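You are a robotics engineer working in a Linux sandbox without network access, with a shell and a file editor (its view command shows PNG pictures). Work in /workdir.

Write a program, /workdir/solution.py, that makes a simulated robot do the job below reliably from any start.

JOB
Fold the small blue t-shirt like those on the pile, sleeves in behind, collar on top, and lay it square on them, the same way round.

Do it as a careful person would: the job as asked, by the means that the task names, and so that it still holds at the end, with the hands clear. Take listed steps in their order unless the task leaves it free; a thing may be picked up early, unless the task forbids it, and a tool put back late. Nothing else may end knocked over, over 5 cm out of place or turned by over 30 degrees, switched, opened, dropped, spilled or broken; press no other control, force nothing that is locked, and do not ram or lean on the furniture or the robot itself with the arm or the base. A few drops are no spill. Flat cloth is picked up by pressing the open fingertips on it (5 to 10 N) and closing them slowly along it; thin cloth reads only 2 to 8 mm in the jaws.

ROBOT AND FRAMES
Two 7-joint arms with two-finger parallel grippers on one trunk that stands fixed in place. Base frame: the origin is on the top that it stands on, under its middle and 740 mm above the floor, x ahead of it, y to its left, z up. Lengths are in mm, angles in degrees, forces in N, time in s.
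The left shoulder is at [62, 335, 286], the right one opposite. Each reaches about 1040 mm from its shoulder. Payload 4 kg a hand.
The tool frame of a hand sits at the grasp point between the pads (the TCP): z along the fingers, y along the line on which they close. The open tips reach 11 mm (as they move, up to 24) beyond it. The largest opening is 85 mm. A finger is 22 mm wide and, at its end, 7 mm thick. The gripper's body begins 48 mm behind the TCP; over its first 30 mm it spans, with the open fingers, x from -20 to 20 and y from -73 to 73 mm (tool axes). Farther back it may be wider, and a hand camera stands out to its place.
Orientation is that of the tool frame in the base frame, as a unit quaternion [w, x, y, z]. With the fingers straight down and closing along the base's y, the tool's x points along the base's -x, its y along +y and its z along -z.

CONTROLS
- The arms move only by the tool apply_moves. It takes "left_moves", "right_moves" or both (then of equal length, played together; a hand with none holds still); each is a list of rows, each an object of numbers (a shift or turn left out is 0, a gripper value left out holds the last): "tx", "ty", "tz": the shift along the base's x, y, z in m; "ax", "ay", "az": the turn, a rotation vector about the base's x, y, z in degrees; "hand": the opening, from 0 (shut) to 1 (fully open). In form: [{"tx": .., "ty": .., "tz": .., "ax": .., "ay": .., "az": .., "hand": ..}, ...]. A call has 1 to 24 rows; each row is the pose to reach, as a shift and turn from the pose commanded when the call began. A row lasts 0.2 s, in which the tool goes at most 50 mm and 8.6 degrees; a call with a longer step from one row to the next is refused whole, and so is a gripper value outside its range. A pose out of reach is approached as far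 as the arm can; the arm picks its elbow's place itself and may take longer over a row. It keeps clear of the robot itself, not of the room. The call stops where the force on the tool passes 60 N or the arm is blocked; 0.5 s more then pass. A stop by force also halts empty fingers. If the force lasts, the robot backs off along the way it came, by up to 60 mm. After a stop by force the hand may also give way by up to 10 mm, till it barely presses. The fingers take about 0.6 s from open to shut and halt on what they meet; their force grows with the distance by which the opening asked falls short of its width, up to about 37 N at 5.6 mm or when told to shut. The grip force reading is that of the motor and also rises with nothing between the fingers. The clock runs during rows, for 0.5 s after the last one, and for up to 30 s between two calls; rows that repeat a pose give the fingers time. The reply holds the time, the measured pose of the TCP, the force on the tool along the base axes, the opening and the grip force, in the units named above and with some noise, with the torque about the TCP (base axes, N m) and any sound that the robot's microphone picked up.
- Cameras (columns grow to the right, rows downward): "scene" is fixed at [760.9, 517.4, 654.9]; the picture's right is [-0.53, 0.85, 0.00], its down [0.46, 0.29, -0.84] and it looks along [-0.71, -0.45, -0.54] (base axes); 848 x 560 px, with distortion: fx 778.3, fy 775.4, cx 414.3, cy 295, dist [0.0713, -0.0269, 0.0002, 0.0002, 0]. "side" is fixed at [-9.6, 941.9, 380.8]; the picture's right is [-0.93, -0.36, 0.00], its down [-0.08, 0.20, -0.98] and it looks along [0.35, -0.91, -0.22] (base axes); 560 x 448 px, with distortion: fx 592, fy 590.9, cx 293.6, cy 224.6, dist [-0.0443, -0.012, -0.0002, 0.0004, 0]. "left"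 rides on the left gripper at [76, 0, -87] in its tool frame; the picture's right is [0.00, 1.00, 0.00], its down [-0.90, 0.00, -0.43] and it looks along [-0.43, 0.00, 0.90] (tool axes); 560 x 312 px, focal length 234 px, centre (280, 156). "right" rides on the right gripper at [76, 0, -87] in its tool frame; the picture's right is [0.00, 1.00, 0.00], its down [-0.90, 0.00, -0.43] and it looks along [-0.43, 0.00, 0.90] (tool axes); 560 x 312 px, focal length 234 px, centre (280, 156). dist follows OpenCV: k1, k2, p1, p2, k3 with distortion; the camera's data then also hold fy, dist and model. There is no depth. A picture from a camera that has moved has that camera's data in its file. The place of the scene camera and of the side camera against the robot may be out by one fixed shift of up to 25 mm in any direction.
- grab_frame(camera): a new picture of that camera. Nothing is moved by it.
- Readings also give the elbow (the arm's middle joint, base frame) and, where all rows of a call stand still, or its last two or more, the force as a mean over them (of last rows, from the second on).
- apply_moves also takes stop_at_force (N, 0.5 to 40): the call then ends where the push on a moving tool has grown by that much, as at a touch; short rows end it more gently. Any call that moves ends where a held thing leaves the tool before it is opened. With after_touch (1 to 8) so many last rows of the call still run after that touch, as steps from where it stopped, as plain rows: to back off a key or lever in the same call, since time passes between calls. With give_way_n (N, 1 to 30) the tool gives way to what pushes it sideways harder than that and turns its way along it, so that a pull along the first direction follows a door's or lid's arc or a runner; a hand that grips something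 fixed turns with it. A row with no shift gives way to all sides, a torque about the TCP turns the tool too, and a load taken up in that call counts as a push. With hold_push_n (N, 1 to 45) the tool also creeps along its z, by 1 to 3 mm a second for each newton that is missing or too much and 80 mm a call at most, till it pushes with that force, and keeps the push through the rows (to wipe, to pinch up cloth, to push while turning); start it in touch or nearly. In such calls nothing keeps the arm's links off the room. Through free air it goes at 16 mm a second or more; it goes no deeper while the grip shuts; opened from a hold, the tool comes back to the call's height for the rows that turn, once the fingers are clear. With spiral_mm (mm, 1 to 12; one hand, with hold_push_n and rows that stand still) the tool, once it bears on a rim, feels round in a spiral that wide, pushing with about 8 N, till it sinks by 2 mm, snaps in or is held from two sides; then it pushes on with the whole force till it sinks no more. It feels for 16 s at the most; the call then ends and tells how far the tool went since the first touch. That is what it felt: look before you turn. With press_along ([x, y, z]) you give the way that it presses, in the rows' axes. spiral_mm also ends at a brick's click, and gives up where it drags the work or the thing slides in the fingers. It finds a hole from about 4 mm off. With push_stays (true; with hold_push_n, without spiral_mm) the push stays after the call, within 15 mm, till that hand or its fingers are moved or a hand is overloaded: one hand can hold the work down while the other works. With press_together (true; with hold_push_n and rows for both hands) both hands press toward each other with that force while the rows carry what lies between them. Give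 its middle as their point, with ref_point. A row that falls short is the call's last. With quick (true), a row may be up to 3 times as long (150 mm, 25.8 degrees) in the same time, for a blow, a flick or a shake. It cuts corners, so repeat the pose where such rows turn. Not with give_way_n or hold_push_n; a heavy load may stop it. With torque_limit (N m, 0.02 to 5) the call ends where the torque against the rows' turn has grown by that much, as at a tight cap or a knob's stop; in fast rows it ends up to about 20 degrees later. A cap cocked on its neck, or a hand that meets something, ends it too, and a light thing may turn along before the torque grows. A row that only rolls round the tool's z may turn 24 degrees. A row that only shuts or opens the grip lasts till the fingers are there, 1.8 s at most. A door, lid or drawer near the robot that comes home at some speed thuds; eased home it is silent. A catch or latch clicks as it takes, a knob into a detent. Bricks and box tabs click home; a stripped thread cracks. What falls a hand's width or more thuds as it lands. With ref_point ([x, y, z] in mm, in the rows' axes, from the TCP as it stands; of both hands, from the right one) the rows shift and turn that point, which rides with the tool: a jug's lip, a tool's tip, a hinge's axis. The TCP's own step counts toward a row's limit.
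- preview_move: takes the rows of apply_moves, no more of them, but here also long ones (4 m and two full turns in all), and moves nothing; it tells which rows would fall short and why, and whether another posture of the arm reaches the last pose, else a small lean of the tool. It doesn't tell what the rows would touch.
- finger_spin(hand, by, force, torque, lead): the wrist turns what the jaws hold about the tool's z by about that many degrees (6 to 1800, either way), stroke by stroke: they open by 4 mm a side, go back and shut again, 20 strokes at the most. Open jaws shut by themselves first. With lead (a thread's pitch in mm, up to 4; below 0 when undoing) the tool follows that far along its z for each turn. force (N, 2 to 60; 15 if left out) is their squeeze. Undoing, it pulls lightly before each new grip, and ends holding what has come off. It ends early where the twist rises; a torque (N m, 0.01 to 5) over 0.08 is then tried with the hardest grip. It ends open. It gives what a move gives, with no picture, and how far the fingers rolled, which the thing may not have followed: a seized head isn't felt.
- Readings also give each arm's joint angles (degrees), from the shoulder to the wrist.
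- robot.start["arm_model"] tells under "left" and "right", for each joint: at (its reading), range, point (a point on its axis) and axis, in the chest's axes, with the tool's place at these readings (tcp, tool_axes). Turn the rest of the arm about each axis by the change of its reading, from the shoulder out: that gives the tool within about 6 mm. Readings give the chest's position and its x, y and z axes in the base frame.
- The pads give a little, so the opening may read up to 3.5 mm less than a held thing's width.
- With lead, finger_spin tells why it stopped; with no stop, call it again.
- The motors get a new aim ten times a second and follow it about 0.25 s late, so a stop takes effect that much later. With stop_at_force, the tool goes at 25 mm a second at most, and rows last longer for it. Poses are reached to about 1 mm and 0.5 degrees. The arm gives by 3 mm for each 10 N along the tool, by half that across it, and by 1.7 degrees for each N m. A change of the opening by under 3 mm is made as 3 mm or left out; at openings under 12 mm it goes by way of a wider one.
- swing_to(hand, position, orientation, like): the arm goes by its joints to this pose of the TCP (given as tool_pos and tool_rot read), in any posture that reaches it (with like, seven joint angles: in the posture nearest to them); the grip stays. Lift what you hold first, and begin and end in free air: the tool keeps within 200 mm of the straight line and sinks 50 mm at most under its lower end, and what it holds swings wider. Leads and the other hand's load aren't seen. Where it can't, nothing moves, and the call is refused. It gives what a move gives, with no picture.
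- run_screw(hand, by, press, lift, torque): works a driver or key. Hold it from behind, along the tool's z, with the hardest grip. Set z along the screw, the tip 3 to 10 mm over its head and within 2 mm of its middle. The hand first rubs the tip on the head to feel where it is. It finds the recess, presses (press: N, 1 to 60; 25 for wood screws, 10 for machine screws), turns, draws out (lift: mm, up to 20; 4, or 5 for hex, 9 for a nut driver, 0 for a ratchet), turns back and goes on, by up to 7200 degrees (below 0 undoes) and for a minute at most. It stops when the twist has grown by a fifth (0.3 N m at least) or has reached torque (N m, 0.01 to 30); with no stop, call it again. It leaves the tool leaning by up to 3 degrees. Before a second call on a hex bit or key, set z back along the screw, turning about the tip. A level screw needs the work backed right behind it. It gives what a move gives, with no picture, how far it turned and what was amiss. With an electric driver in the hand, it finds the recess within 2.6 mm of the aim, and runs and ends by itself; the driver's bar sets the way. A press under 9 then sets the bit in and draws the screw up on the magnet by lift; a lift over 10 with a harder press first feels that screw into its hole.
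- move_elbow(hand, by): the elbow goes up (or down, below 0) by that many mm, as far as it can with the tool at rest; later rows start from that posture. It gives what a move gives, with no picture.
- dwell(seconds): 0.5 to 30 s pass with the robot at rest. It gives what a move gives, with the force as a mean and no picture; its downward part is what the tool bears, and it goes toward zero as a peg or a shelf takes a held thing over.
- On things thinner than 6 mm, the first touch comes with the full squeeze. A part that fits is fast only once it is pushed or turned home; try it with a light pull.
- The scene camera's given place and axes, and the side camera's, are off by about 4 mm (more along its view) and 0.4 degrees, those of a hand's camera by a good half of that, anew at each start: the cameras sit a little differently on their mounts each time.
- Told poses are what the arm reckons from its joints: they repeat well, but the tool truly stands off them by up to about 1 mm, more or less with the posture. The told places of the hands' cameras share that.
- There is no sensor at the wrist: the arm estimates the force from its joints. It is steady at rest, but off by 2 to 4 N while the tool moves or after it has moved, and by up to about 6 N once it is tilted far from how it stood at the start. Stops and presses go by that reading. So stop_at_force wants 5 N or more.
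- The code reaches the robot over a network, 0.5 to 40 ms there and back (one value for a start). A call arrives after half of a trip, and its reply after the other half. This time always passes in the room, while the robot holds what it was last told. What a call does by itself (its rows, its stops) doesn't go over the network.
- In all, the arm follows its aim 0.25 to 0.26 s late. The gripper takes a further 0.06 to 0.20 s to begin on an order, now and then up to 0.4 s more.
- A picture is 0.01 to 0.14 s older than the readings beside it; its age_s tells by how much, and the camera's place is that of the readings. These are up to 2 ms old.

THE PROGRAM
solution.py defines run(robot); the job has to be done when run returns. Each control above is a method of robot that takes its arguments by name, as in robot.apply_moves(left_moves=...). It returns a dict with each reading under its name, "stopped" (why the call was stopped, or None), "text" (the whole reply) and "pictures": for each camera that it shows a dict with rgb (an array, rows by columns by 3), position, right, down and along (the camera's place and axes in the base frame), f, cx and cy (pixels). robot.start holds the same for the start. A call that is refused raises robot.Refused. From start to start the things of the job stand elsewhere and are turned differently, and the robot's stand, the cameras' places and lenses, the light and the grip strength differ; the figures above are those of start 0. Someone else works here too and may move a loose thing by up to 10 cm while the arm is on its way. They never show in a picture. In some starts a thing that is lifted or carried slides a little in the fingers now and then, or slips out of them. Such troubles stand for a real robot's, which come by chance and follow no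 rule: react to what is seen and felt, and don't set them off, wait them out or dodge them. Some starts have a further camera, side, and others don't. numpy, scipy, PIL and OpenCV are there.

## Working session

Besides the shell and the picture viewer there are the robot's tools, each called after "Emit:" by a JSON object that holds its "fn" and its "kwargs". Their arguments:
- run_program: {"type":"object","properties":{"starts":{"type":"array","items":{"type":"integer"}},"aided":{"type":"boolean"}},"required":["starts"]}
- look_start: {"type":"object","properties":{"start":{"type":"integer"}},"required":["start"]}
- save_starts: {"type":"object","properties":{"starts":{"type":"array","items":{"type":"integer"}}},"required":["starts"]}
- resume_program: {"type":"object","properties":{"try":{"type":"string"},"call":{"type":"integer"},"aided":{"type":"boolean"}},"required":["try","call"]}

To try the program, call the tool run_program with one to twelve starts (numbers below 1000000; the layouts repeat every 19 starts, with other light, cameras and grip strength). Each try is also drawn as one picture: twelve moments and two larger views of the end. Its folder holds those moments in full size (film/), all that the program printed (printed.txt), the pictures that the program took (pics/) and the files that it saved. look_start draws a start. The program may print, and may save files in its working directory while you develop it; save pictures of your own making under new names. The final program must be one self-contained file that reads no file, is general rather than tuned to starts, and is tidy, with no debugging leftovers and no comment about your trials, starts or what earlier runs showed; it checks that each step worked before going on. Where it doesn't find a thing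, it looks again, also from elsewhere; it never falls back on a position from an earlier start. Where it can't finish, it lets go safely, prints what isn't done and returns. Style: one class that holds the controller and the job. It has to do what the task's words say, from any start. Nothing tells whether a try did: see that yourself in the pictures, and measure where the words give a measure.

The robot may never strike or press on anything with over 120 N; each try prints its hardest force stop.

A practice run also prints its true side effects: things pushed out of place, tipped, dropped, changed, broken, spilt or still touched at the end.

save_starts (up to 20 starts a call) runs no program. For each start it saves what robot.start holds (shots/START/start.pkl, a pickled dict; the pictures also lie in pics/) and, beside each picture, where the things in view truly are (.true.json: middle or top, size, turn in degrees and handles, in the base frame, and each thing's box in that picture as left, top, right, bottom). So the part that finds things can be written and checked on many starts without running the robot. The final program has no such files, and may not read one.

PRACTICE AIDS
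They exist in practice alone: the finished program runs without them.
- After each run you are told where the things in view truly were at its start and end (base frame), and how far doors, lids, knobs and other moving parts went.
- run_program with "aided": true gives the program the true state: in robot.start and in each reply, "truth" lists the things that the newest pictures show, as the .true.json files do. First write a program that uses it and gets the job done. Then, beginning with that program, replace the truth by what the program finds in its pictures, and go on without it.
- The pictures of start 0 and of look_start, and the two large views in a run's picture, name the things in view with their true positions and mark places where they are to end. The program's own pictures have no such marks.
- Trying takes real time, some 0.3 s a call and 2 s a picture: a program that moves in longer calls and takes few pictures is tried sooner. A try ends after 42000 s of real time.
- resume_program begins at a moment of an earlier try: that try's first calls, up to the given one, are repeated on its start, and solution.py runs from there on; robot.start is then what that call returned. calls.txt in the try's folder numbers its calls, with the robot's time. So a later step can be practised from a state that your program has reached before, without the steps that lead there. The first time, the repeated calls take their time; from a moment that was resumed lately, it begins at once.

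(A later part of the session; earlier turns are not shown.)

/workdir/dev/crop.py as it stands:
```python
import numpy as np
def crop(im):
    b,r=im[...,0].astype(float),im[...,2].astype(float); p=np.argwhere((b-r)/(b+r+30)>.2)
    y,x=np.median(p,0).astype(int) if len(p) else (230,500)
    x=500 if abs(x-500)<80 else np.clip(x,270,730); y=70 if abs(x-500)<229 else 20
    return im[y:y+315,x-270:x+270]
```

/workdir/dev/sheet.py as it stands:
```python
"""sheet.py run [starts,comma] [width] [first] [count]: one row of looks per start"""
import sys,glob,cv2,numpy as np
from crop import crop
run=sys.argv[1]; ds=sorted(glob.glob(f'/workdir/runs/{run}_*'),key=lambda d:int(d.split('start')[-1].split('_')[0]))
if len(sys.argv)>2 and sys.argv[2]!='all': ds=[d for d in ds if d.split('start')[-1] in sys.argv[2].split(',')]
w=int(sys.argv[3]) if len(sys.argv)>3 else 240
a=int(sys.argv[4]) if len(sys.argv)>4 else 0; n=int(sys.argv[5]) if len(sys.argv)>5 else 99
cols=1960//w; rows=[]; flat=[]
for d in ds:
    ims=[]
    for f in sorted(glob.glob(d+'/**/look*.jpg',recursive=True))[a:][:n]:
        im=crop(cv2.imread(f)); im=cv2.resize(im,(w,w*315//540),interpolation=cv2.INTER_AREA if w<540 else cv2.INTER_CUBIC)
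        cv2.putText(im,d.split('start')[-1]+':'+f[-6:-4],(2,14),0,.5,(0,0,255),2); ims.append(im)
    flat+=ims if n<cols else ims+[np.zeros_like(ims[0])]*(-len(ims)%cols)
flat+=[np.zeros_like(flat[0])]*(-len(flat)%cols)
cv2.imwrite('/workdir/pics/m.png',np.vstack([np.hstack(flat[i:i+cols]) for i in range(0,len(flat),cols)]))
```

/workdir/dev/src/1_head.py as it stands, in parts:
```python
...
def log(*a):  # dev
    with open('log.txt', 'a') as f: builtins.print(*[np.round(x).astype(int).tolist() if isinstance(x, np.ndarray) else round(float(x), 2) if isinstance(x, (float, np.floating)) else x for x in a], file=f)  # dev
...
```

```bash
cd /workdir/dev; python3 sheet.py 021 0,5,11,16 320; cat data.py t9.py t7.py
```

```text
from fake import *
import glob,cv2,re,ast
def states(runs):
    for run in runs:
      for d in sorted(glob.glob(f'/workdir/runs/{run}_*'),key=lambda d:int(d.split('start')[-1])):
        out=[]
        for l in open(d+'/log.txt'):
            if l.startswith('LOOK'): out.append(dict(d=d,s=d.split('start')[-1],n=int(l.split()[1]),area=int(l.split()[3]),op='',grips=None,own=None,held=None))
            if not out: continue
            m=re.search(r"own_corners': (\[\[.*?\]\])",l)
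            if m: out[-1]['own']=np.array(ast.literal_eval(m[1]))
            m=re.match(r"  carry (\[\[.*?\]\])",l)
            if m: out[-1]['grips']=np.array(ast.literal_eval(m[1]))
            if l.startswith('OP'): out[-1]['op']=l.split()[1]; out[-1]['ok']=l.split()[-1]
        for a,b,c in zip([None]+out,out,out[1:]+[None]): b['prev']=a and a['op']; b['next']=c and c['area']
        yield from out
def load(f,st):
    im=cv2.imread(f"{st['d']}/look{st['n']:02d}.jpg"); f.image=im.copy()
    b,g,r=cv2.split(im.astype(np.float32)); marks=((r>g+60)&(r>b+30)&(g<90)|(g>r+50)&(g>b+20)).astype(np.uint8)
    green=np.argwhere((g>200)&(r<80)&(b<80)); st['released']=green.mean(0)*1.5+[-130,-750] if len(green) else None
    im=cv2.inpaint(im,cv2.dilate(marks,np.ones((5,5))),2,cv2.INPAINT_TELEA) if marks.sum()<3000 else im
    b,g,r=cv2.split(im.astype(np.float32)); blue=(b-r)/(b+r+30)
    idx=((f.grid-[-130,-750])/1.5).astype(np.float32); blue=cv2.remap(blue,idx[...,1],idx[...,0],cv2.INTER_LINEAR)
    f.mosaic=lambda *a:blue; f.map_cloth([],5)
from data import *
import itertools,pickle
from scipy import ndimage
r,f=make(0); S.log=lambda *a:0; rows=[]
def seam(edge,shade):
    inward=S.unit(S.heading(ndimage.gaussian_filter1d(np.gradient(edge,axis=0),6,axis=0))+90)
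    P=((edge[:,None]+inward[:,None]*np.arange(4.,32)[:,None]-[-130,-750])/1.5).astype(np.float32)
    s=ndimage.uniform_filter1d(cv2.remap(shade,P[...,1],P[...,0],cv2.INTER_LINEAR),15,axis=0)
    dips=np.minimum(s[:,:-8],s[:,8:])-s[:,4:-4]
    return dips
for st in states(['021']):
    if st['own'] is None or st['op']=='fold' or st['prev']=='fold' or st['area']<42000: continue
    load(f,st); im=f.image; b,g,rr=cv2.split(im.astype(int)); drawn=((rr>200)&(g>200)&(b<120)).sum()>600
    shade=np.log(im.astype(np.float32).sum(2)+10)
    line=f.outline(f.cloth); sh=f.sharpness(line)
    cs=np.flatnonzero((sh>.35)&(sh==ndimage.maximum_filter1d(sh,21,mode='wrap')))
    for i,j in itertools.permutations(cs,2):
        e=np.roll(line,-i,0)[:(j-i)%len(line)+1]; ch=S.norm(line[j]-line[i])
        if not 190<ch<350 or 2*len(e)>1.35*ch: continue
        aside=(e-e[0])@S.unit(S.heading(e[-1]-e[0])+90)
        d=S.cdist(line[[i,j]],st['own'][:2,:2]); lab=min(max(d[0,0],d[1,1]),max(d[0,1],d[1,0]))<40
        dips=seam(e[10:-10],shade); m=dips.max(1)
        rows.append((lab,st['s'],st['n'],st['area']//1000,int(f.motif.sum()*4>500),round(ch),round(aside.min()),round(aside.max()),round(min(sh[i],sh[j]),2),round(np.mean(m>.02),2),round(np.mean((m>.02)&(m<.12)),2),8+int(np.argmax(np.median(dips,0))),round(float(np.median(dips,0).max()),3)))
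for x in rows:
    if x[0] and x[3]<118: print(*x[1:])
neg=np.array([x[5:] for x in rows if not x[0]],float); print(len(neg)); print(np.percentile(neg,[10,50,75,90,97],axis=0).round(3))
from fake import *
import glob,cv2,time
r,f=make(0); f.report=lambda n:0
S.log=lambda *a: show(*a) if str(a[0]).startswith(('  carry','  ends','  lying','  LET')) else 0
f.width,f.length,f.pile_height,f.pile=189,229,42,np.array([164,520,180.]); f.reachable=lambda p:True
def travel(g): f.pair=g.copy()
f.travel=travel; f.go=lambda p,s=0:(p and travel(p[-1])) or True; f.holding=lambda:[k for k in (0,1) if f.pair[k,6]==0]
for d,n in (('007_start0',1),('007_start0',6),('007_start1',3),('007_start2',8),('007_start11',8),('007_start7',7),('014_start14',1)):
    see(r,f,looks('/workdir/runs/'+d)[n-1]); f.pair=S.VIEW.copy(); print('==',d,n); t=time.time()
    if f.face_up(): print(f.lying_as(S.BODY,90*np.sign(f.grid[f.motif].mean(0)[1]-f.grid[f.cloth].mean(0)[1])))
    for name,lift,a in f.lifts(None,['tip','tip'] if n>1 else []):
        done=lift(*a); print(name,done,round(time.time()-t))
        if done is not None: break
h=189/2-7
for d,n,sh in (('014_start14',2,f.trimmed(-h,157)),('014_start14',3,f.trimmed(-h,h)),('020_start14',2,f.trimmed(-h,h,129))):
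    see(r,f,looks('/workdir/runs/'+d)[n-1]); print(f.lying_as(sh,-85))
```

View /workdir/pics/m.png

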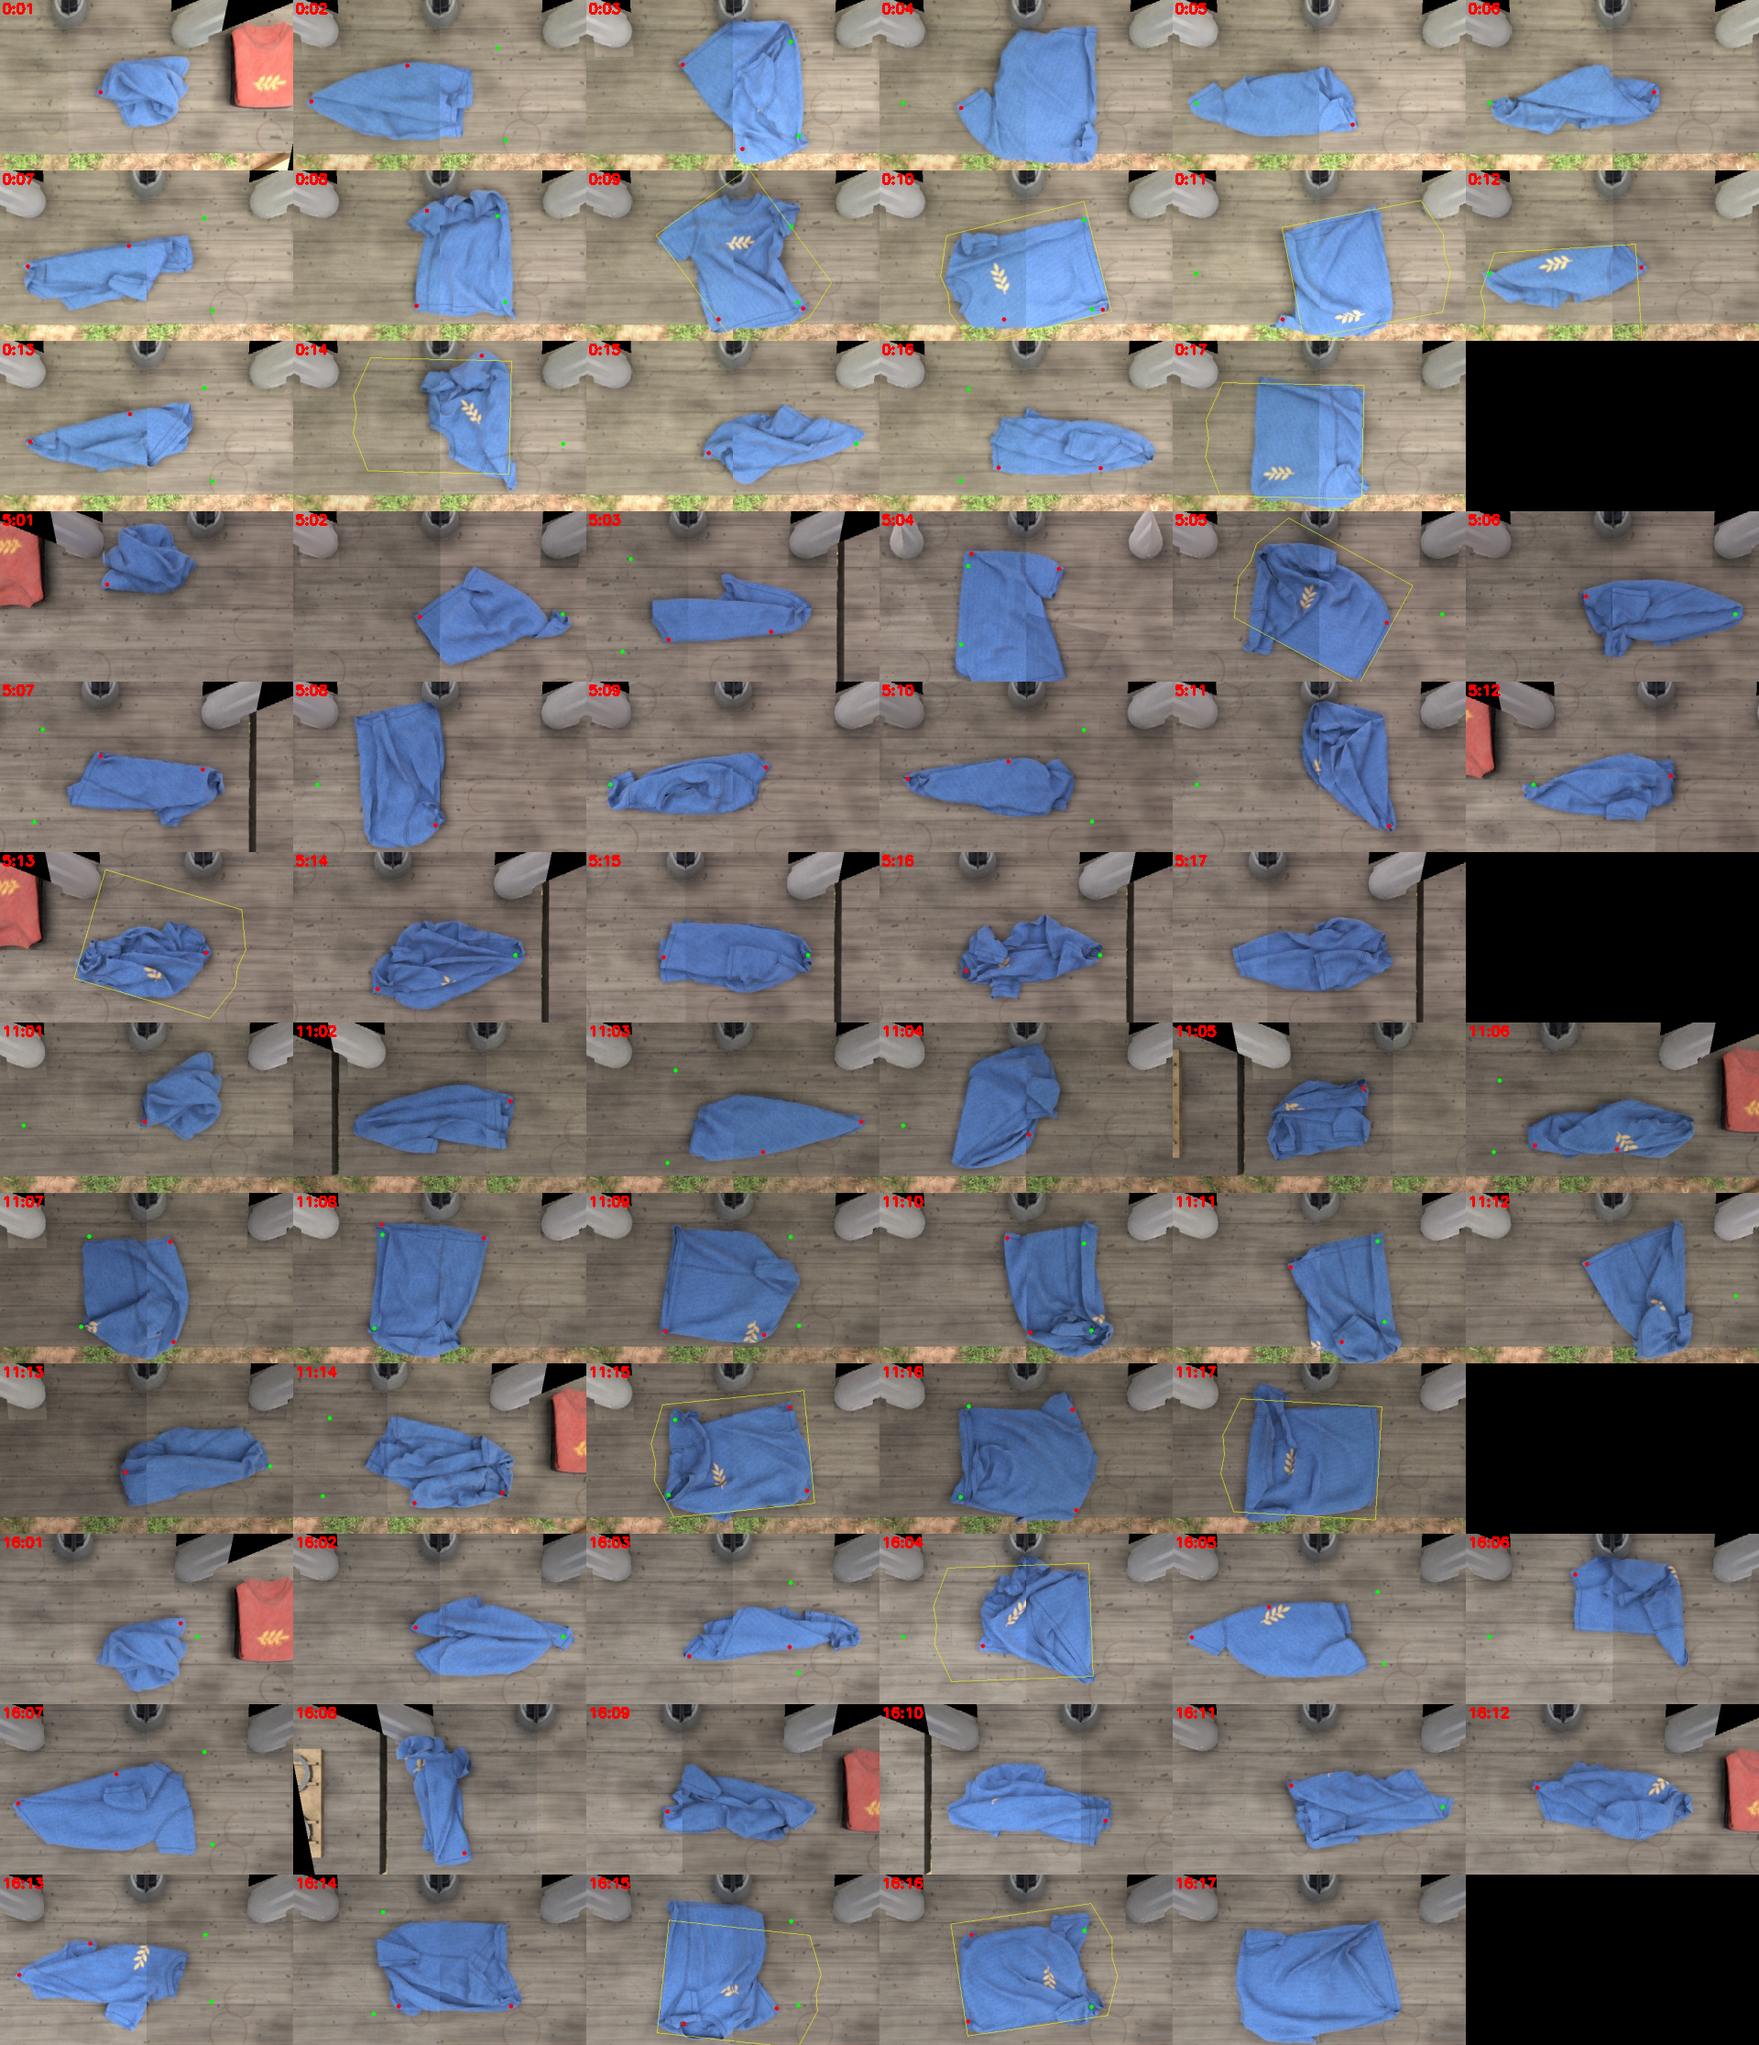

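```bash
cd /workdir/dev; cp -r src /tmp/src_022; cat fake.py; python3 t9.py 2>&1 | tail -60; grep -h -A3 "elbow" ../runs/022*/log.txt | cut -c1-220 | head -20
```

```text
"""kinematic stand-in: real pictures are replayed, arms tracked by DLS"""
import sys,pickle,numpy as np,os
sys.path.insert(0,'/workdir'); sys.path.insert(0,'/workdir/dev')
import solution as S, kin, geo, core2
from scipy.spatial.transform import Rotation as Rot
np.set_printoptions(suppress=True,linewidth=200,precision=2)
os.makedirs('/tmp/w',exist_ok=True); os.chdir('/tmp/w')
def show(*a): print(*[np.round(x).astype(int).tolist() if isinstance(x, np.ndarray) else round(float(x), 2) if isinstance(x, (float, np.floating)) else x for x in a])
S.log=show
class R:
    class Refused(Exception): pass
    def __init__(s,n=0):
        s.start=pickle.load(open(f'/workdir/shots/{n}/start.pkl','rb')); s.d=dict(s.start,text=''); s.b=core2.Core(s)
    def set(s,d,h,p,Q,q,i):
        q,e=kin.track(s.b,h,q,p,Q.as_matrix()); x,y,z,w=Q.as_quat()
        if e>2: d['text']+=f' XXX {h} short row {i} {p.round()} {e:.0f} {q.round()}'
        d.update({h+'_tool_pos':p.round(1),h+'_tool_rot':[w,x,y,z],h+'_joint angles':q,h+'_elbow':s.b.chain(h,q)[0][3]})
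    def swing_to(s,hand,position,orientation,like):
        s.set(s.d,hand,np.array(position),Rot.from_quat(np.roll(orientation,-1)),like,0); return dict(s.d)
    def preview_move(s,lim=None,**k):
        d=dict(s.d,text='')
        for h in S.HANDS:
            pp=p0=np.array(d[h+'_tool_pos']); Qp=Q0=Rot.from_quat(np.roll(d[h+'_tool_rot'],-1))
            for i,r in enumerate(k.get(h+'_moves',[])):
                p=p0+1000*np.array([r['tx'],r['ty'],r['tz']]); Q=Rot.from_rotvec([r['ax'],r['ay'],r['az']],degrees=True)*Q0
                if lim: assert np.linalg.norm(p-pp)<=50*lim and np.degrees((Q*Qp.inv()).magnitude())<=8.6*lim,'row too long'
                s.set(d,h,p,Q,d[h+'_joint angles'],i); pp,Qp=p,Q
                if 'hand' in r: d[h+'_width']=max(3,85*r['hand'])
        d['clock']+=.5+.2*max(len(v) for v in k.values() if isinstance(v,list))
        return d
    def apply_moves(s,quick=False,**k):
        s.d=s.preview_move(3 if quick else 1,**k); return dict(s.d)
    def grab_frame(s,camera): return dict(s.d,pictures={camera:geo.load(s.file)})
def make(n=0):
    r=R(n); f=S.ShirtFolder(r); f.still_there=lambda *a:True; return r,f
def see(r,f,files,h=5.):
    ps=[]; keep=f.pair.copy(); f.pair[:,6]=85
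    for x in files: r.file=x; ps.append(f.picture(0))
    f.pair=keep; ok=f.map_cloth(ps,h); f.snap(h); return ok
def looks(d):
    """picture files of each look of a run folder"""
    import glob,json
    out=[]
    for f in sorted(glob.glob(d+'/pics/*t.png')):
        if '/000_' in f: continue
        p=json.load(open(f[:-3]+'json'))['position']
        if p[2]<330: continue
        if 'left' in f and p[2]<420: out.append([])
        if out: out[-1].append(f)
    return out
def sheet(ims,w,out='/workdir/pics/m.png'):
    import cv2
    cols=1960//w; flat=[]
    for name,im in ims:
        im=im[70:385,230:770]; im=cv2.resize(im,(w,w*315//540),interpolation=cv2.INTER_AREA if w<540 else cv2.INTER_CUBIC); cv2.putText(im,name,(2,14),0,.5,(0,0,255),2); flat.append(im)
    flat+=[np.zeros_like(flat[0])]*(-len(flat)%cols)
    cv2.imwrite(out,np.vstack([np.hstack(flat[i:i+cols]) for i in range(0,len(flat),cols)]))
0 4 110 0 206 -3 14 0.59 0.46 0.46 20 -0.004
0 8 84 0 275 -10 11 0.87 0.77 0.69 27 -0.011
0 9 103 1 242 -28 29 0.83 0.72 0.72 12 -0.007
0 9 103 1 231 -28 0 0.7 0.92 0.92 12 0.027
0 10 108 1 246 -2 0 0.69 1.0 0.86 17 0.09
0 11 87 1 263 -10 0 0.83 0.82 0.68 10 0.015
1 6 111 1 301 -10 2 0.85 1.0 0.75 19 0.077
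2 7 97 0 287 -22 0 0.8 0.98 0.97 13 -0.004
3 3 59 0 269 -48 0 0.44 0.71 0.58 16 -0.005
4 6 111 0 280 -30 0 0.41 0.72 0.37 13 0.013
4 7 99 0 299 -5 4 0.83 1.0 0.63 18 0.095
4 8 115 0 281 -4 2 0.81 1.0 0.49 16 0.111
5 2 62 0 200 -1 14 0.72 1.0 0.72 15 0.101
5 2 62 0 218 -15 10 0.72 0.94 0.73 15 0.097
5 3 54 0 259 -20 0 0.53 1.0 0.7 17 0.039
6 16 112 1 292 -7 3 0.56 0.9 0.88 11 0.026
7 16 91 1 285 -51 0 0.6 0.91 0.88 14 0.033
8 2 53 0 265 -41 2 0.37 0.59 0.51 13 -0.005
8 11 102 0 308 -29 0 0.81 1.0 0.07 12 0.129
8 12 94 1 272 -3 1 0.89 1.0 0.38 13 0.066
9 4 102 0 241 -1 29 0.7 0.85 0.85 23 -0.009
9 4 102 0 265 -12 22 0.7 0.77 0.77 23 -0.007
9 16 54 0 251 -25 0 0.53 0.87 0.87 12 0.018
9 16 54 0 229 -7 9 0.52 0.96 0.96 12 0.018
11 15 104 1 267 -25 0 0.48 0.68 0.68 9 0.001
11 16 108 0 251 -3 27 0.72 0.9 0.69 21 0.005
11 17 112 1 266 -13 0 0.53 0.93 0.79 8 0.027
16 3 48 0 203 -30 3 0.41 0.62 0.47 27 -0.024
16 16 99 1 271 -33 0 0.74 0.31 0.31 24 -0.013
16 16 99 1 244 -11 0 0.37 0.18 0.18 27 -0.011
798
[[207.   -64.     0.     0.38   0.13   0.12  12.    -0.02]
 [268.   -25.     3.     0.57   0.38   0.36  19.    -0.01]
 [304.    -8.    15.     0.67   0.56   0.52  24.    -0.  ]
 [330.    -2.    29.3    0.78   0.74   0.66  27.     0.  ]
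 [344.    -1.    43.     0.9    0.91   0.8   27.     0.02]]
```

```bash
cd /workdir/dev; python3 sheet.py 021 2,6,8,9 320
```

```text
(no output)
```

View /workdir/pics/m.png

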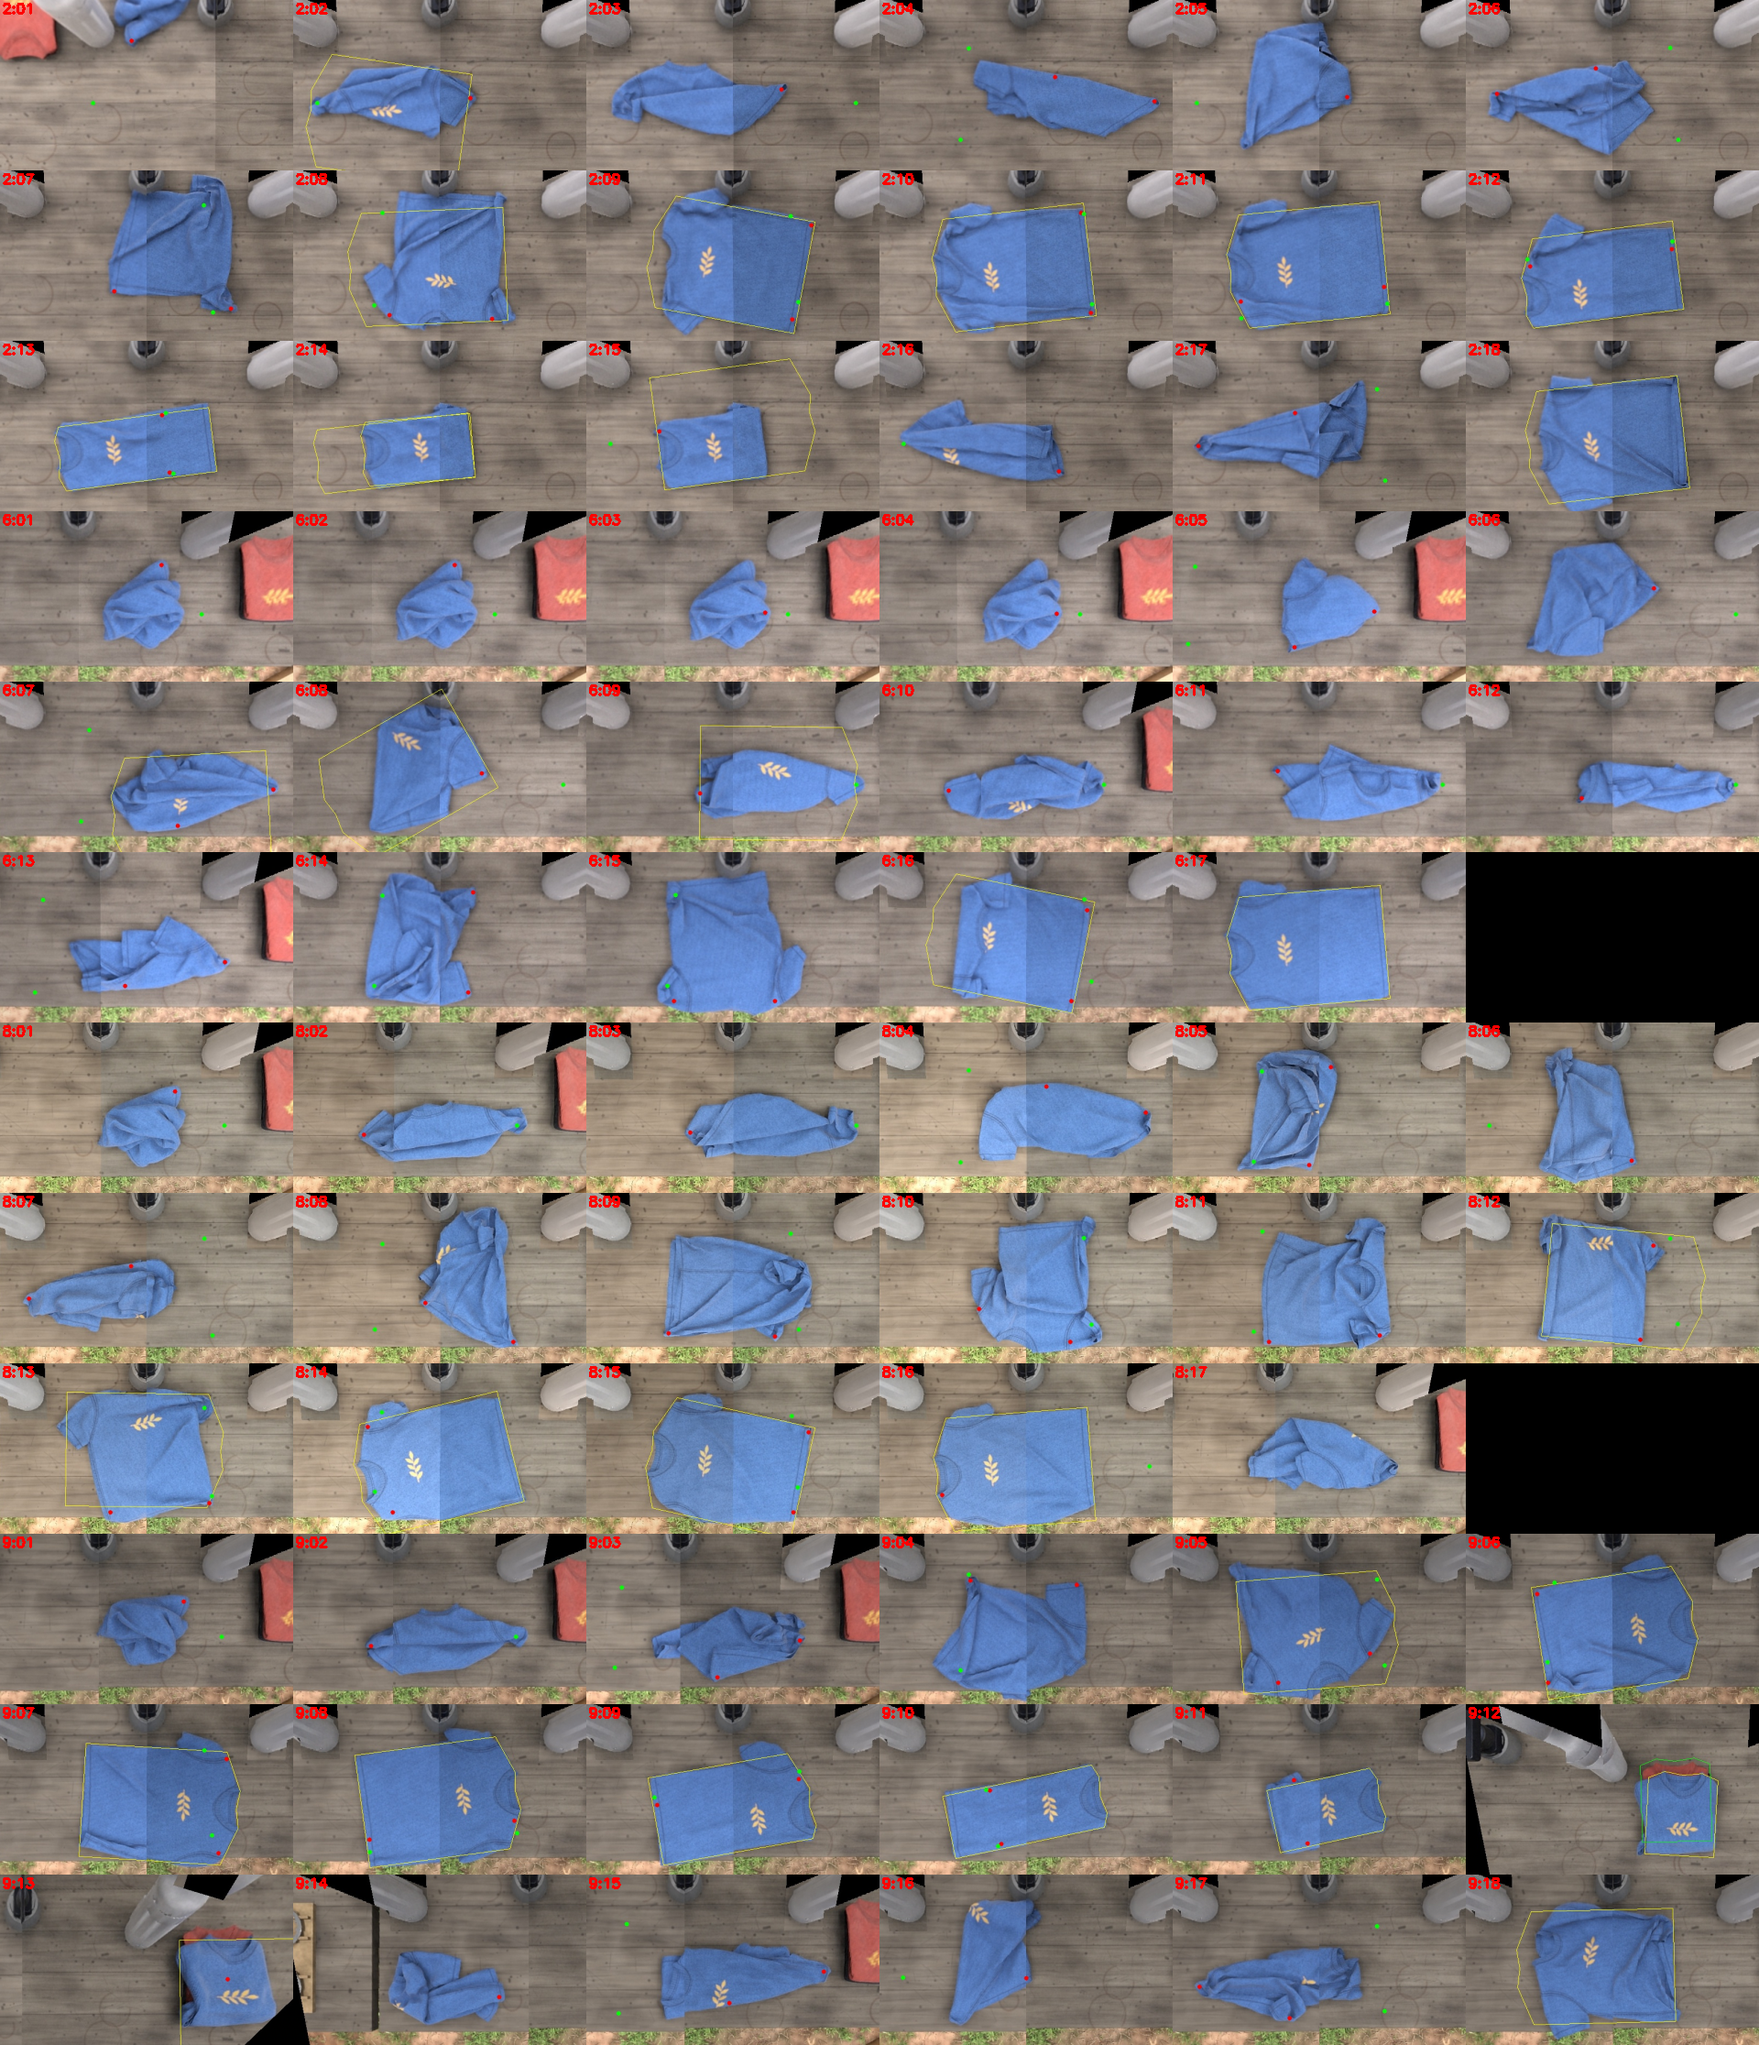

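```bash
cd /workdir/dev; cat > t10.py <<'E'
import glob,sys,numpy as np
rows=[]
for d in sorted(sum([glob.glob(f'/workdir/runs/{r}_*') for r in sys.argv[1:]],[])):
    ops=[];pend=None;area=0
    for l in open(d+'/log.txt'):
        w=l.split()
        if l.startswith('LOOK'):
            area=int(w[3])//1000
            if pend: rows.append(pend+[area]); pend=None
        if l.startswith('  edge'): m=float(w[1])
        if l.startswith('OP'):
            if w[1]=='edge' and w[-1]=='True': pend=[m,area,''.join(o[0] for o in ops[-3:])]
            ops.append(w[1])
print(' | '.join(' '.join(map(str,r)) for r in sorted(rows) if r[2][-1]=='t')); print()
print(' | '.join(' '.join(map(str,r)) for r in sorted(rows) if r[2][-1]!='t'))
E
python3 t10.py 021; cat job_el.py; grep -v "^      [lr]" ../runs/022*/log.txt | cut -c1-250 | head -30
```

```text
0.26 61 ttt 91 | 0.33 40 ttt 111 | 0.39 58 ttt 86 | 0.41 69 tet 97 | 0.42 79 ttt 64 | 0.44 59 ttt 94 | 0.45 60 ett 99 | 0.51 54 ftt 68 | 0.51 56 ett 84 | 0.52 71 htt 104 | 0.53 53 eet 68 | 0.54 54 tt 102 | 0.55 48 tt 79 | 0.56 61 tet 117 | 0.56 70 ttt 91 | 0.58 67 tet 80 | 0.62 52 ett 81 | 0.62 54 tt 100 | 0.62 68 ttt 85 | 0.65 74 tet 84 | 0.69 61 ttt 69 | 0.69 64 ftt 127 | 0.73 44 ttt 73 | 0.74 73 t 95 | 0.79 66 tet 69 | 0.81 72 tet 63 | 0.82 59 tt 71 | 0.85 54 ett 64 | 0.85 55 ett 64 | 0.86 60 ttt 129 | 0.94 59 ttt 84 | 1.05 62 ftt 54

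0.3 103 teh 108 | 0.35 108 ehe 87 | 0.36 91 tte 131 | 0.36 104 tte 108 | 0.38 99 ehs 123 | 0.41 100 tte 105 | 0.44 64 tte 68 | 0.64 81 shh 78 | 0.85 68 ete 93
def run(robot):
    f = ShirtFolder(robot)
    def up(k):
        f.reading = robot.move_elbow(hand=HANDS[k], by=150); log('up', k, f.reading['clock'], f.read(k, 'joint angles'), f.read(k, 'elbow'), f.arm(k, f.pair[k][None])[0][0, 14], f.measured(k) - f.pair[k])
    def go(goal):
        f.go(f.way(f.pair, goal))
        for k in (0, 1): log('at', k, f.reading['clock'], f.read(k, 'joint angles'), f.read(k, 'elbow')); up(k)
    try:
        go(np.array([[220, s * 500, 360, 0, 0, 0, 85.] for s in SIDES]))
        go(VIEW)
        go(np.array([[216, 97, 200, -174, 0, 0, 42], [343, -107, 200, 14, -9, -2, 42.]]))
        go(VIEW)
        go(np.array([PARK[0], [162, 281, 117, 216, -17, 0, 36]]))
        log('pre', robot.preview_move(**f.encode([np.array([PARK[0], [162, 281, z, 216, -7, -5, 36]]) for z in (60, 4)]))['text'].replace('\n', ' '))
        log('pre', robot.preview_move(**f.encode([np.array([PARK[0], [100, 321, 60, 216, -7, -5, 36]])]))['text'].replace('\n', ' '))
    except Exception: log(traceback.format_exc()); print(traceback.format_exc()[-300:])
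  [4.5] rows 10 real 15 
at 0 4.5 [5, -17, 36, 103, 10, 90, 30] [-56, 346, 690]
up 0 6.0 [-16, -13, 23, 103, 5, 89, 38] [-32, 311, 696] [5, 271, 699] [0, 0, 0, 0, 0, 0, 0]
at 1 6.0 [8, -17, 38, 103, 10, 90, 29] [-59, -354, 689]
up 1 7.3 [-6, -14, 30, 103, 7, 90, 35] [-42, -325, 694] [5, -271, 699] [1, 1, 0, 0, 0, 0, 0]
  [9.2] rows 4 real 32 
at 0 9.2 [-22, -32, -49, 114, -17, 74, -23] [-155, 252, 639]
up 0 12.1 [43, -14, -20, 114, 10, 71, -65] [-10, 403, 694] [28, 419, 696] [0, 0, 0, 0, 0, 0, 0]
at 1 12.1 [-14, -28, -48, 114, -13, 72, -30] [-137, -287, 655]
up 1 14.2 [25, -15, -32, 114, 5, 70, -57] [-42, -384, 691] [28, -419, 696] [1, 0, 0, 0, 0, 0, 0]
  [18.3] rows 8 real 60 
at 0 18.3 [161, -28, 81, 122, 31, 66, 80] [246, 383, 660]
up 0 20.3 [157, -6, 98, 123, 7, 57, 112] [100, 333, 705] [70, 315, 707] [0, 0, 0, 0, 0, 0, 0]
at 1 20.3 [18, 20, -23, 100, 4, 69, -28] [200, -291, 681]
up 1 21.1 [18, 20, -23, 100, 4, 69, -28] [200, -291, 681] [171, -252, 684] [0, 0, 1, 0, 0, 0, 0]
  [24.5] rows 8 real 83 
at 0 24.5 [137, 51, 142, 116, -32, 90, 8] [-168, 92, 548]
up 0 26.7 [174, 27, 139, 116, -9, 72, -32] [-134, 293, 658] [28, 419, 696] [0, 0, 0, 0, 0, 0, 0]
at 1 26.7 [25, -16, -32, 114, 6, 70, -58] [-42, -384, 690]
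up 1 28.7 [59, -13, -8, 115, 14, 72, -71] [16, -414, 696] [28, -419, 696] [0, 0, 1, 0, 0, 0, 0]
  [32.8] rows 10 real 111 
at 0 32.8 [116, 14, 156, 108, -9, 81, 42] [31, 232, 694]
up 0 34.5 [142, 11, 175, 108, -4, 79, 34] [6, 265, 699] [-11, 296, 700] [0, 0, 1, 0, 0, 0, 0]
at 1 34.5 [51, 78, -93, 51, 66, 96, 111] [329, -20, 378]
up 1 37.7 [64, 56, -22, 52, 1, 77, 139] [220, -19, 520] [167, -4, 530] [0, 0, 1, 0, 0, 0, 0]
pre right hand would fall short: row 1, 2 (row 1: the arm would meet the other arm; short by 39.0 mm and 8.0 degrees; another posture of the arm reaches the last pose)
pre right hand would fall short: row 1 (row 1: the arm would meet the other arm; short by 87.0 mm and 11.0 degrees; no clear posture reaches the last pose from here)
```

```bash
cd /workdir/runs; for d in 021_*; do awk -v d=${d#021_start} '/^LOOK/{n=$2;a=$4} /^  lying/{ if ($6<2.2) {s=$0; gsub(/, /,",",s); print d":"n, int(a/1000), substr(s,9,200)} }' $d/log.txt; done
```

```text
1:7 129 [222,-175,85] wrong 2.06 2.86 motif [16,-4] [2,0,1,-1,0,0,-1,-1,-2,0,-1,2,3,2,2,1,-1,-9,-10,-4,-4,-16,-31,-29,-30,4,3,-1,0,2,3,5]
1:9 136 [224,-173,84] wrong 0.55 0.9 motif [10,-1] [1,0,-1,0,-1,-2,-2,-3,-2,-1,-2,0,2,4,6,7,6,0,-2,3,-3,-6,-2,-6,-9,3,4,0,-1,2,1,-2]
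1:10 108 [277,-181,85] wrong 0.3 0.59 motif [9,2] [2,-1,-1,-1,-1,0,-1,-1,3,4,4,3,2,1,0,-1,0,-1,-1,0,2,-1,-1,0,-2,-1,-2,-5,6,2,2,4,3,1]
1:11 79 [256,-178,85] wrong 0.59 0.83 motif [-3,0] [-1,-1,-2,0,1,0,1,2,4,5,4,4,2,1,2,2,4,2,1,-6,5,-5,-9,4,12,11,9,6,3,4,6,5,4,4,6,9,8]
1:12 58 [256,-222,87] wrong 0.74 0.94 motif [3,5] [-2,3,5,4,4,-1,9,11,11,8,8,10,14,13,15,2,3,2,4,7,0,1,1,1,1,4,5,8,3]
2:10 129 [221,176,-83] wrong 0.77 1.16 motif [-17,-3] [-5,0,0,-1,-1,0,-1,-3,-1,-2,-12,-10,-6,-3,-1,-1,0,-7,-8,-6,-2,-1,-10,-8,-8,-6,-4,-5,-5,-5,1,-1]
2:11 132 [217,180,-84] wrong 0.43 0.74 motif [-14,-1] [-5,-1,0,-1,0,0,-1,-2,-1,-2,-7,-6,-3,0,3,1,0,-4,-5,-1,-1,1,-4,-4,-4,-1,1,1,0,-1,-2,-3]
2:12 105 [270,185,-83] wrong 0.62 1.58 motif [-11,0] [-1,-1,-1,-1,-1,-1,0,-5,-17,-11,-9,-5,-3,-5,-7,-5,-3,-2,0,0,-1,-2,2,2,0,-2,-2,-2,-1,-2,-2,-2,-2,0]
2:13 79 [248,182,-83] wrong 0.73 0.9 motif [6,-3] [-2,0,0,-2,-1,-1,14,12,12,12,10,8,5,2,0,1,5,9,9,3,-10,-3,3,-8,-3,2,2,2,1,2,2,2,2,1,0,0,0]
2:14 56 [255,217,-85] wrong 1.0 1.99 motif [7,-8] [-3,1,0,-3,-5,-6,17,28,19,7,6,4,2,3,1,1,-9,-6,0,-11,-3,9,6,4,2,1,2,0,1]
3:9 136 [241,-219,93] wrong 0.4 0.8 motif [12,-2] [0,0,0,-1,-1,-2,-2,-1,-1,-1,0,2,1,3,3,4,4,-4,-2,-8,-8,-2,-7,-5,-4,1,0,2,4,3,2,4]
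3:10 102 [308,-212,92] wrong 1.04 1.19 motif [20,-5] [-5,-2,0,-1,0,-1,0,-1,-1,-1,0,-1,-2,-1,-2,-1,-1,1,-2,-1,3,1,-12,-3,-2,-11,-11,-11,-12,-10,-8,-7,-6,-4]
4:9 133 [228,228,-84] wrong 0.37 0.49 motif [-2,8] [-2,1,2,1,0,0,-1,-2,-3,-4,-4,-3,-4,-3,-3,-2,0,4,2,0,-3,-5,-4,-4,-4,-3,-2,-2,-1,0,0,-1]
4:10 101 [265,230,-83] wrong 1.08 1.17 motif [-11,7] [-3,0,0,-1,0,-2,-2,-2,-12,-13,-13,-12,-12,-11,-3,0,-2,2,-1,-6,3,4,2,0,-2,-2,-4,-4,-2,-2,-2,1,6,5]
6:17 137 [223,181,-85] wrong 0.42 0.54 motif [1,-1] [-3,0,3,1,0,1,-2,-2,-1,-3,-5,-4,0,3,4,5,6,4,1,1,-2,0,-1,-3,-4,0,1,2,2,1,0,-5]
7:7 141 [219,177,-84] wrong 0.42 0.71 motif [10,0] [1,0,0,1,0,1,0,1,2,1,-1,2,5,7,8,5,3,0,0,4,0,-1,3,0,0,0,3,2,4,3,2,-1]
7:8 108 [273,185,-85] wrong 0.5 1.04 motif [2,0] [-2,-1,0,-1,0,1,1,-3,-9,-7,-6,-5,-4,-5,-2,-1,-2,2,0,-2,2,3,-1,0,-1,-2,-1,-2,-1,-2,-3,-4,-2,0]
7:9 80 [248,183,-86] wrong 0.61 0.79 motif [7,-1] [0,2,0,-1,-1,-2,13,9,7,5,3,2,1,0,1,0,2,2,2,-1,-1,-1,0,1,10,10,10,8,8,9,7,11,8,6,3,2,0]
7:10 58 [231,226,-83] wrong 0.86 1.28 motif [6,-1] [-6,3,7,6,3,-2,3,10,1,0,1,1,1,2,2,-1,0,2,3,3,8,9,11,11,12,14,20,20,8]
7:17 131 [236,183,-87] wrong 1.06 1.83 motif [0,0] [-3,1,-1,-1,-3,-2,-2,-2,0,-1,-11,-15,-9,-5,-1,1,1,-1,-2,-3,-7,-9,-8,-12,-17,-2,2,0,0,0,-2,-7]
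7:18 134 [297,204,-101] wrong 0.91 1.21 motif [0,-1] [0,1,0,-1,-3,-1,-3,-3,-3,-2,-1,1,2,3,3,4,3,-5,-5,-2,-10,-13,-7,-10,-11,-4,2,3,4,4,3,0]
8:14 125 [204,195,-76] wrong 1.38 1.83 motif [8,-7] [5,0,0,-1,-2,-2,-3,-2,0,2,-16,-8,-8,-6,-2,-2,-1,-13,-15,-9,-16,-17,-7,-14,-15,-1,-2,-2,-1,-1,-3,1]
8:16 126 [253,180,-86] wrong 1.33 3.19 motif [4,-2] [-31,-4,0,-1,-1,-1,-2,-1,-1,-3,-1,-3,-2,-2,-1,-3,-2,-4,-6,-1,-7,-9,0,-2,-5,-6,-2,-3,-8,-17,-27,-35]
9:6 132 [279,-201,99] wrong 0.72 2.54 motif [0,-3] [-8,-2,1,0,-2,-1,-1,-1,-1,-8,-25,-14,-6,0,3,2,-8,-2,-2,-5,-6,-6,-3,-2,0,1,1,0,-1,-2,-5,-8]
9:7 133 [239,-178,86] wrong 0.87 2.31 motif [-3,1] [-3,0,0,-2,-4,-2,-2,0,0,-4,-25,-17,-11,-6,-1,0,-4,-1,0,-2,-4,-4,-1,-2,-1,4,1,0,-2,-2,-3,-4]
9:8 138 [272,-214,98] wrong 0.54 0.9 motif [2,3] [-1,1,-1,0,0,0,0,0,2,-2,-2,4,6,7,8,10,1,-1,0,-2,-3,-3,2,1,2,3,3,2,2,0,0,-2]
9:9 108 [333,-207,100] wrong 0.35 0.63 motif [8,1] [-4,-3,-2,-1,0,3,5,7,5,4,3,3,3,4,-4,-3,-3,-2,-2,-1,4,3,-5,-1,6,-2,1,1,-2,0,1,2,2,2]
9:10 76 [316,-213,102] wrong 0.44 0.64 motif [2,4] [-6,-6,-4,-1,3,4,1,1,1,2,2,3,-3,-3,-2,-1,0,2,2,3,-3,-1,1,0,5,2,0,-1,-1,0,-2,1,3,6,7,9,8]
9:11 57 [327,-253,102] wrong 0.78 1.74 motif [2,5] [5,7,8,7,3,-4,8,9,12,-2,-1,1,1,2,4,4,-1,2,5,3,2,2,1,1,-2,3,27,20,16]
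```

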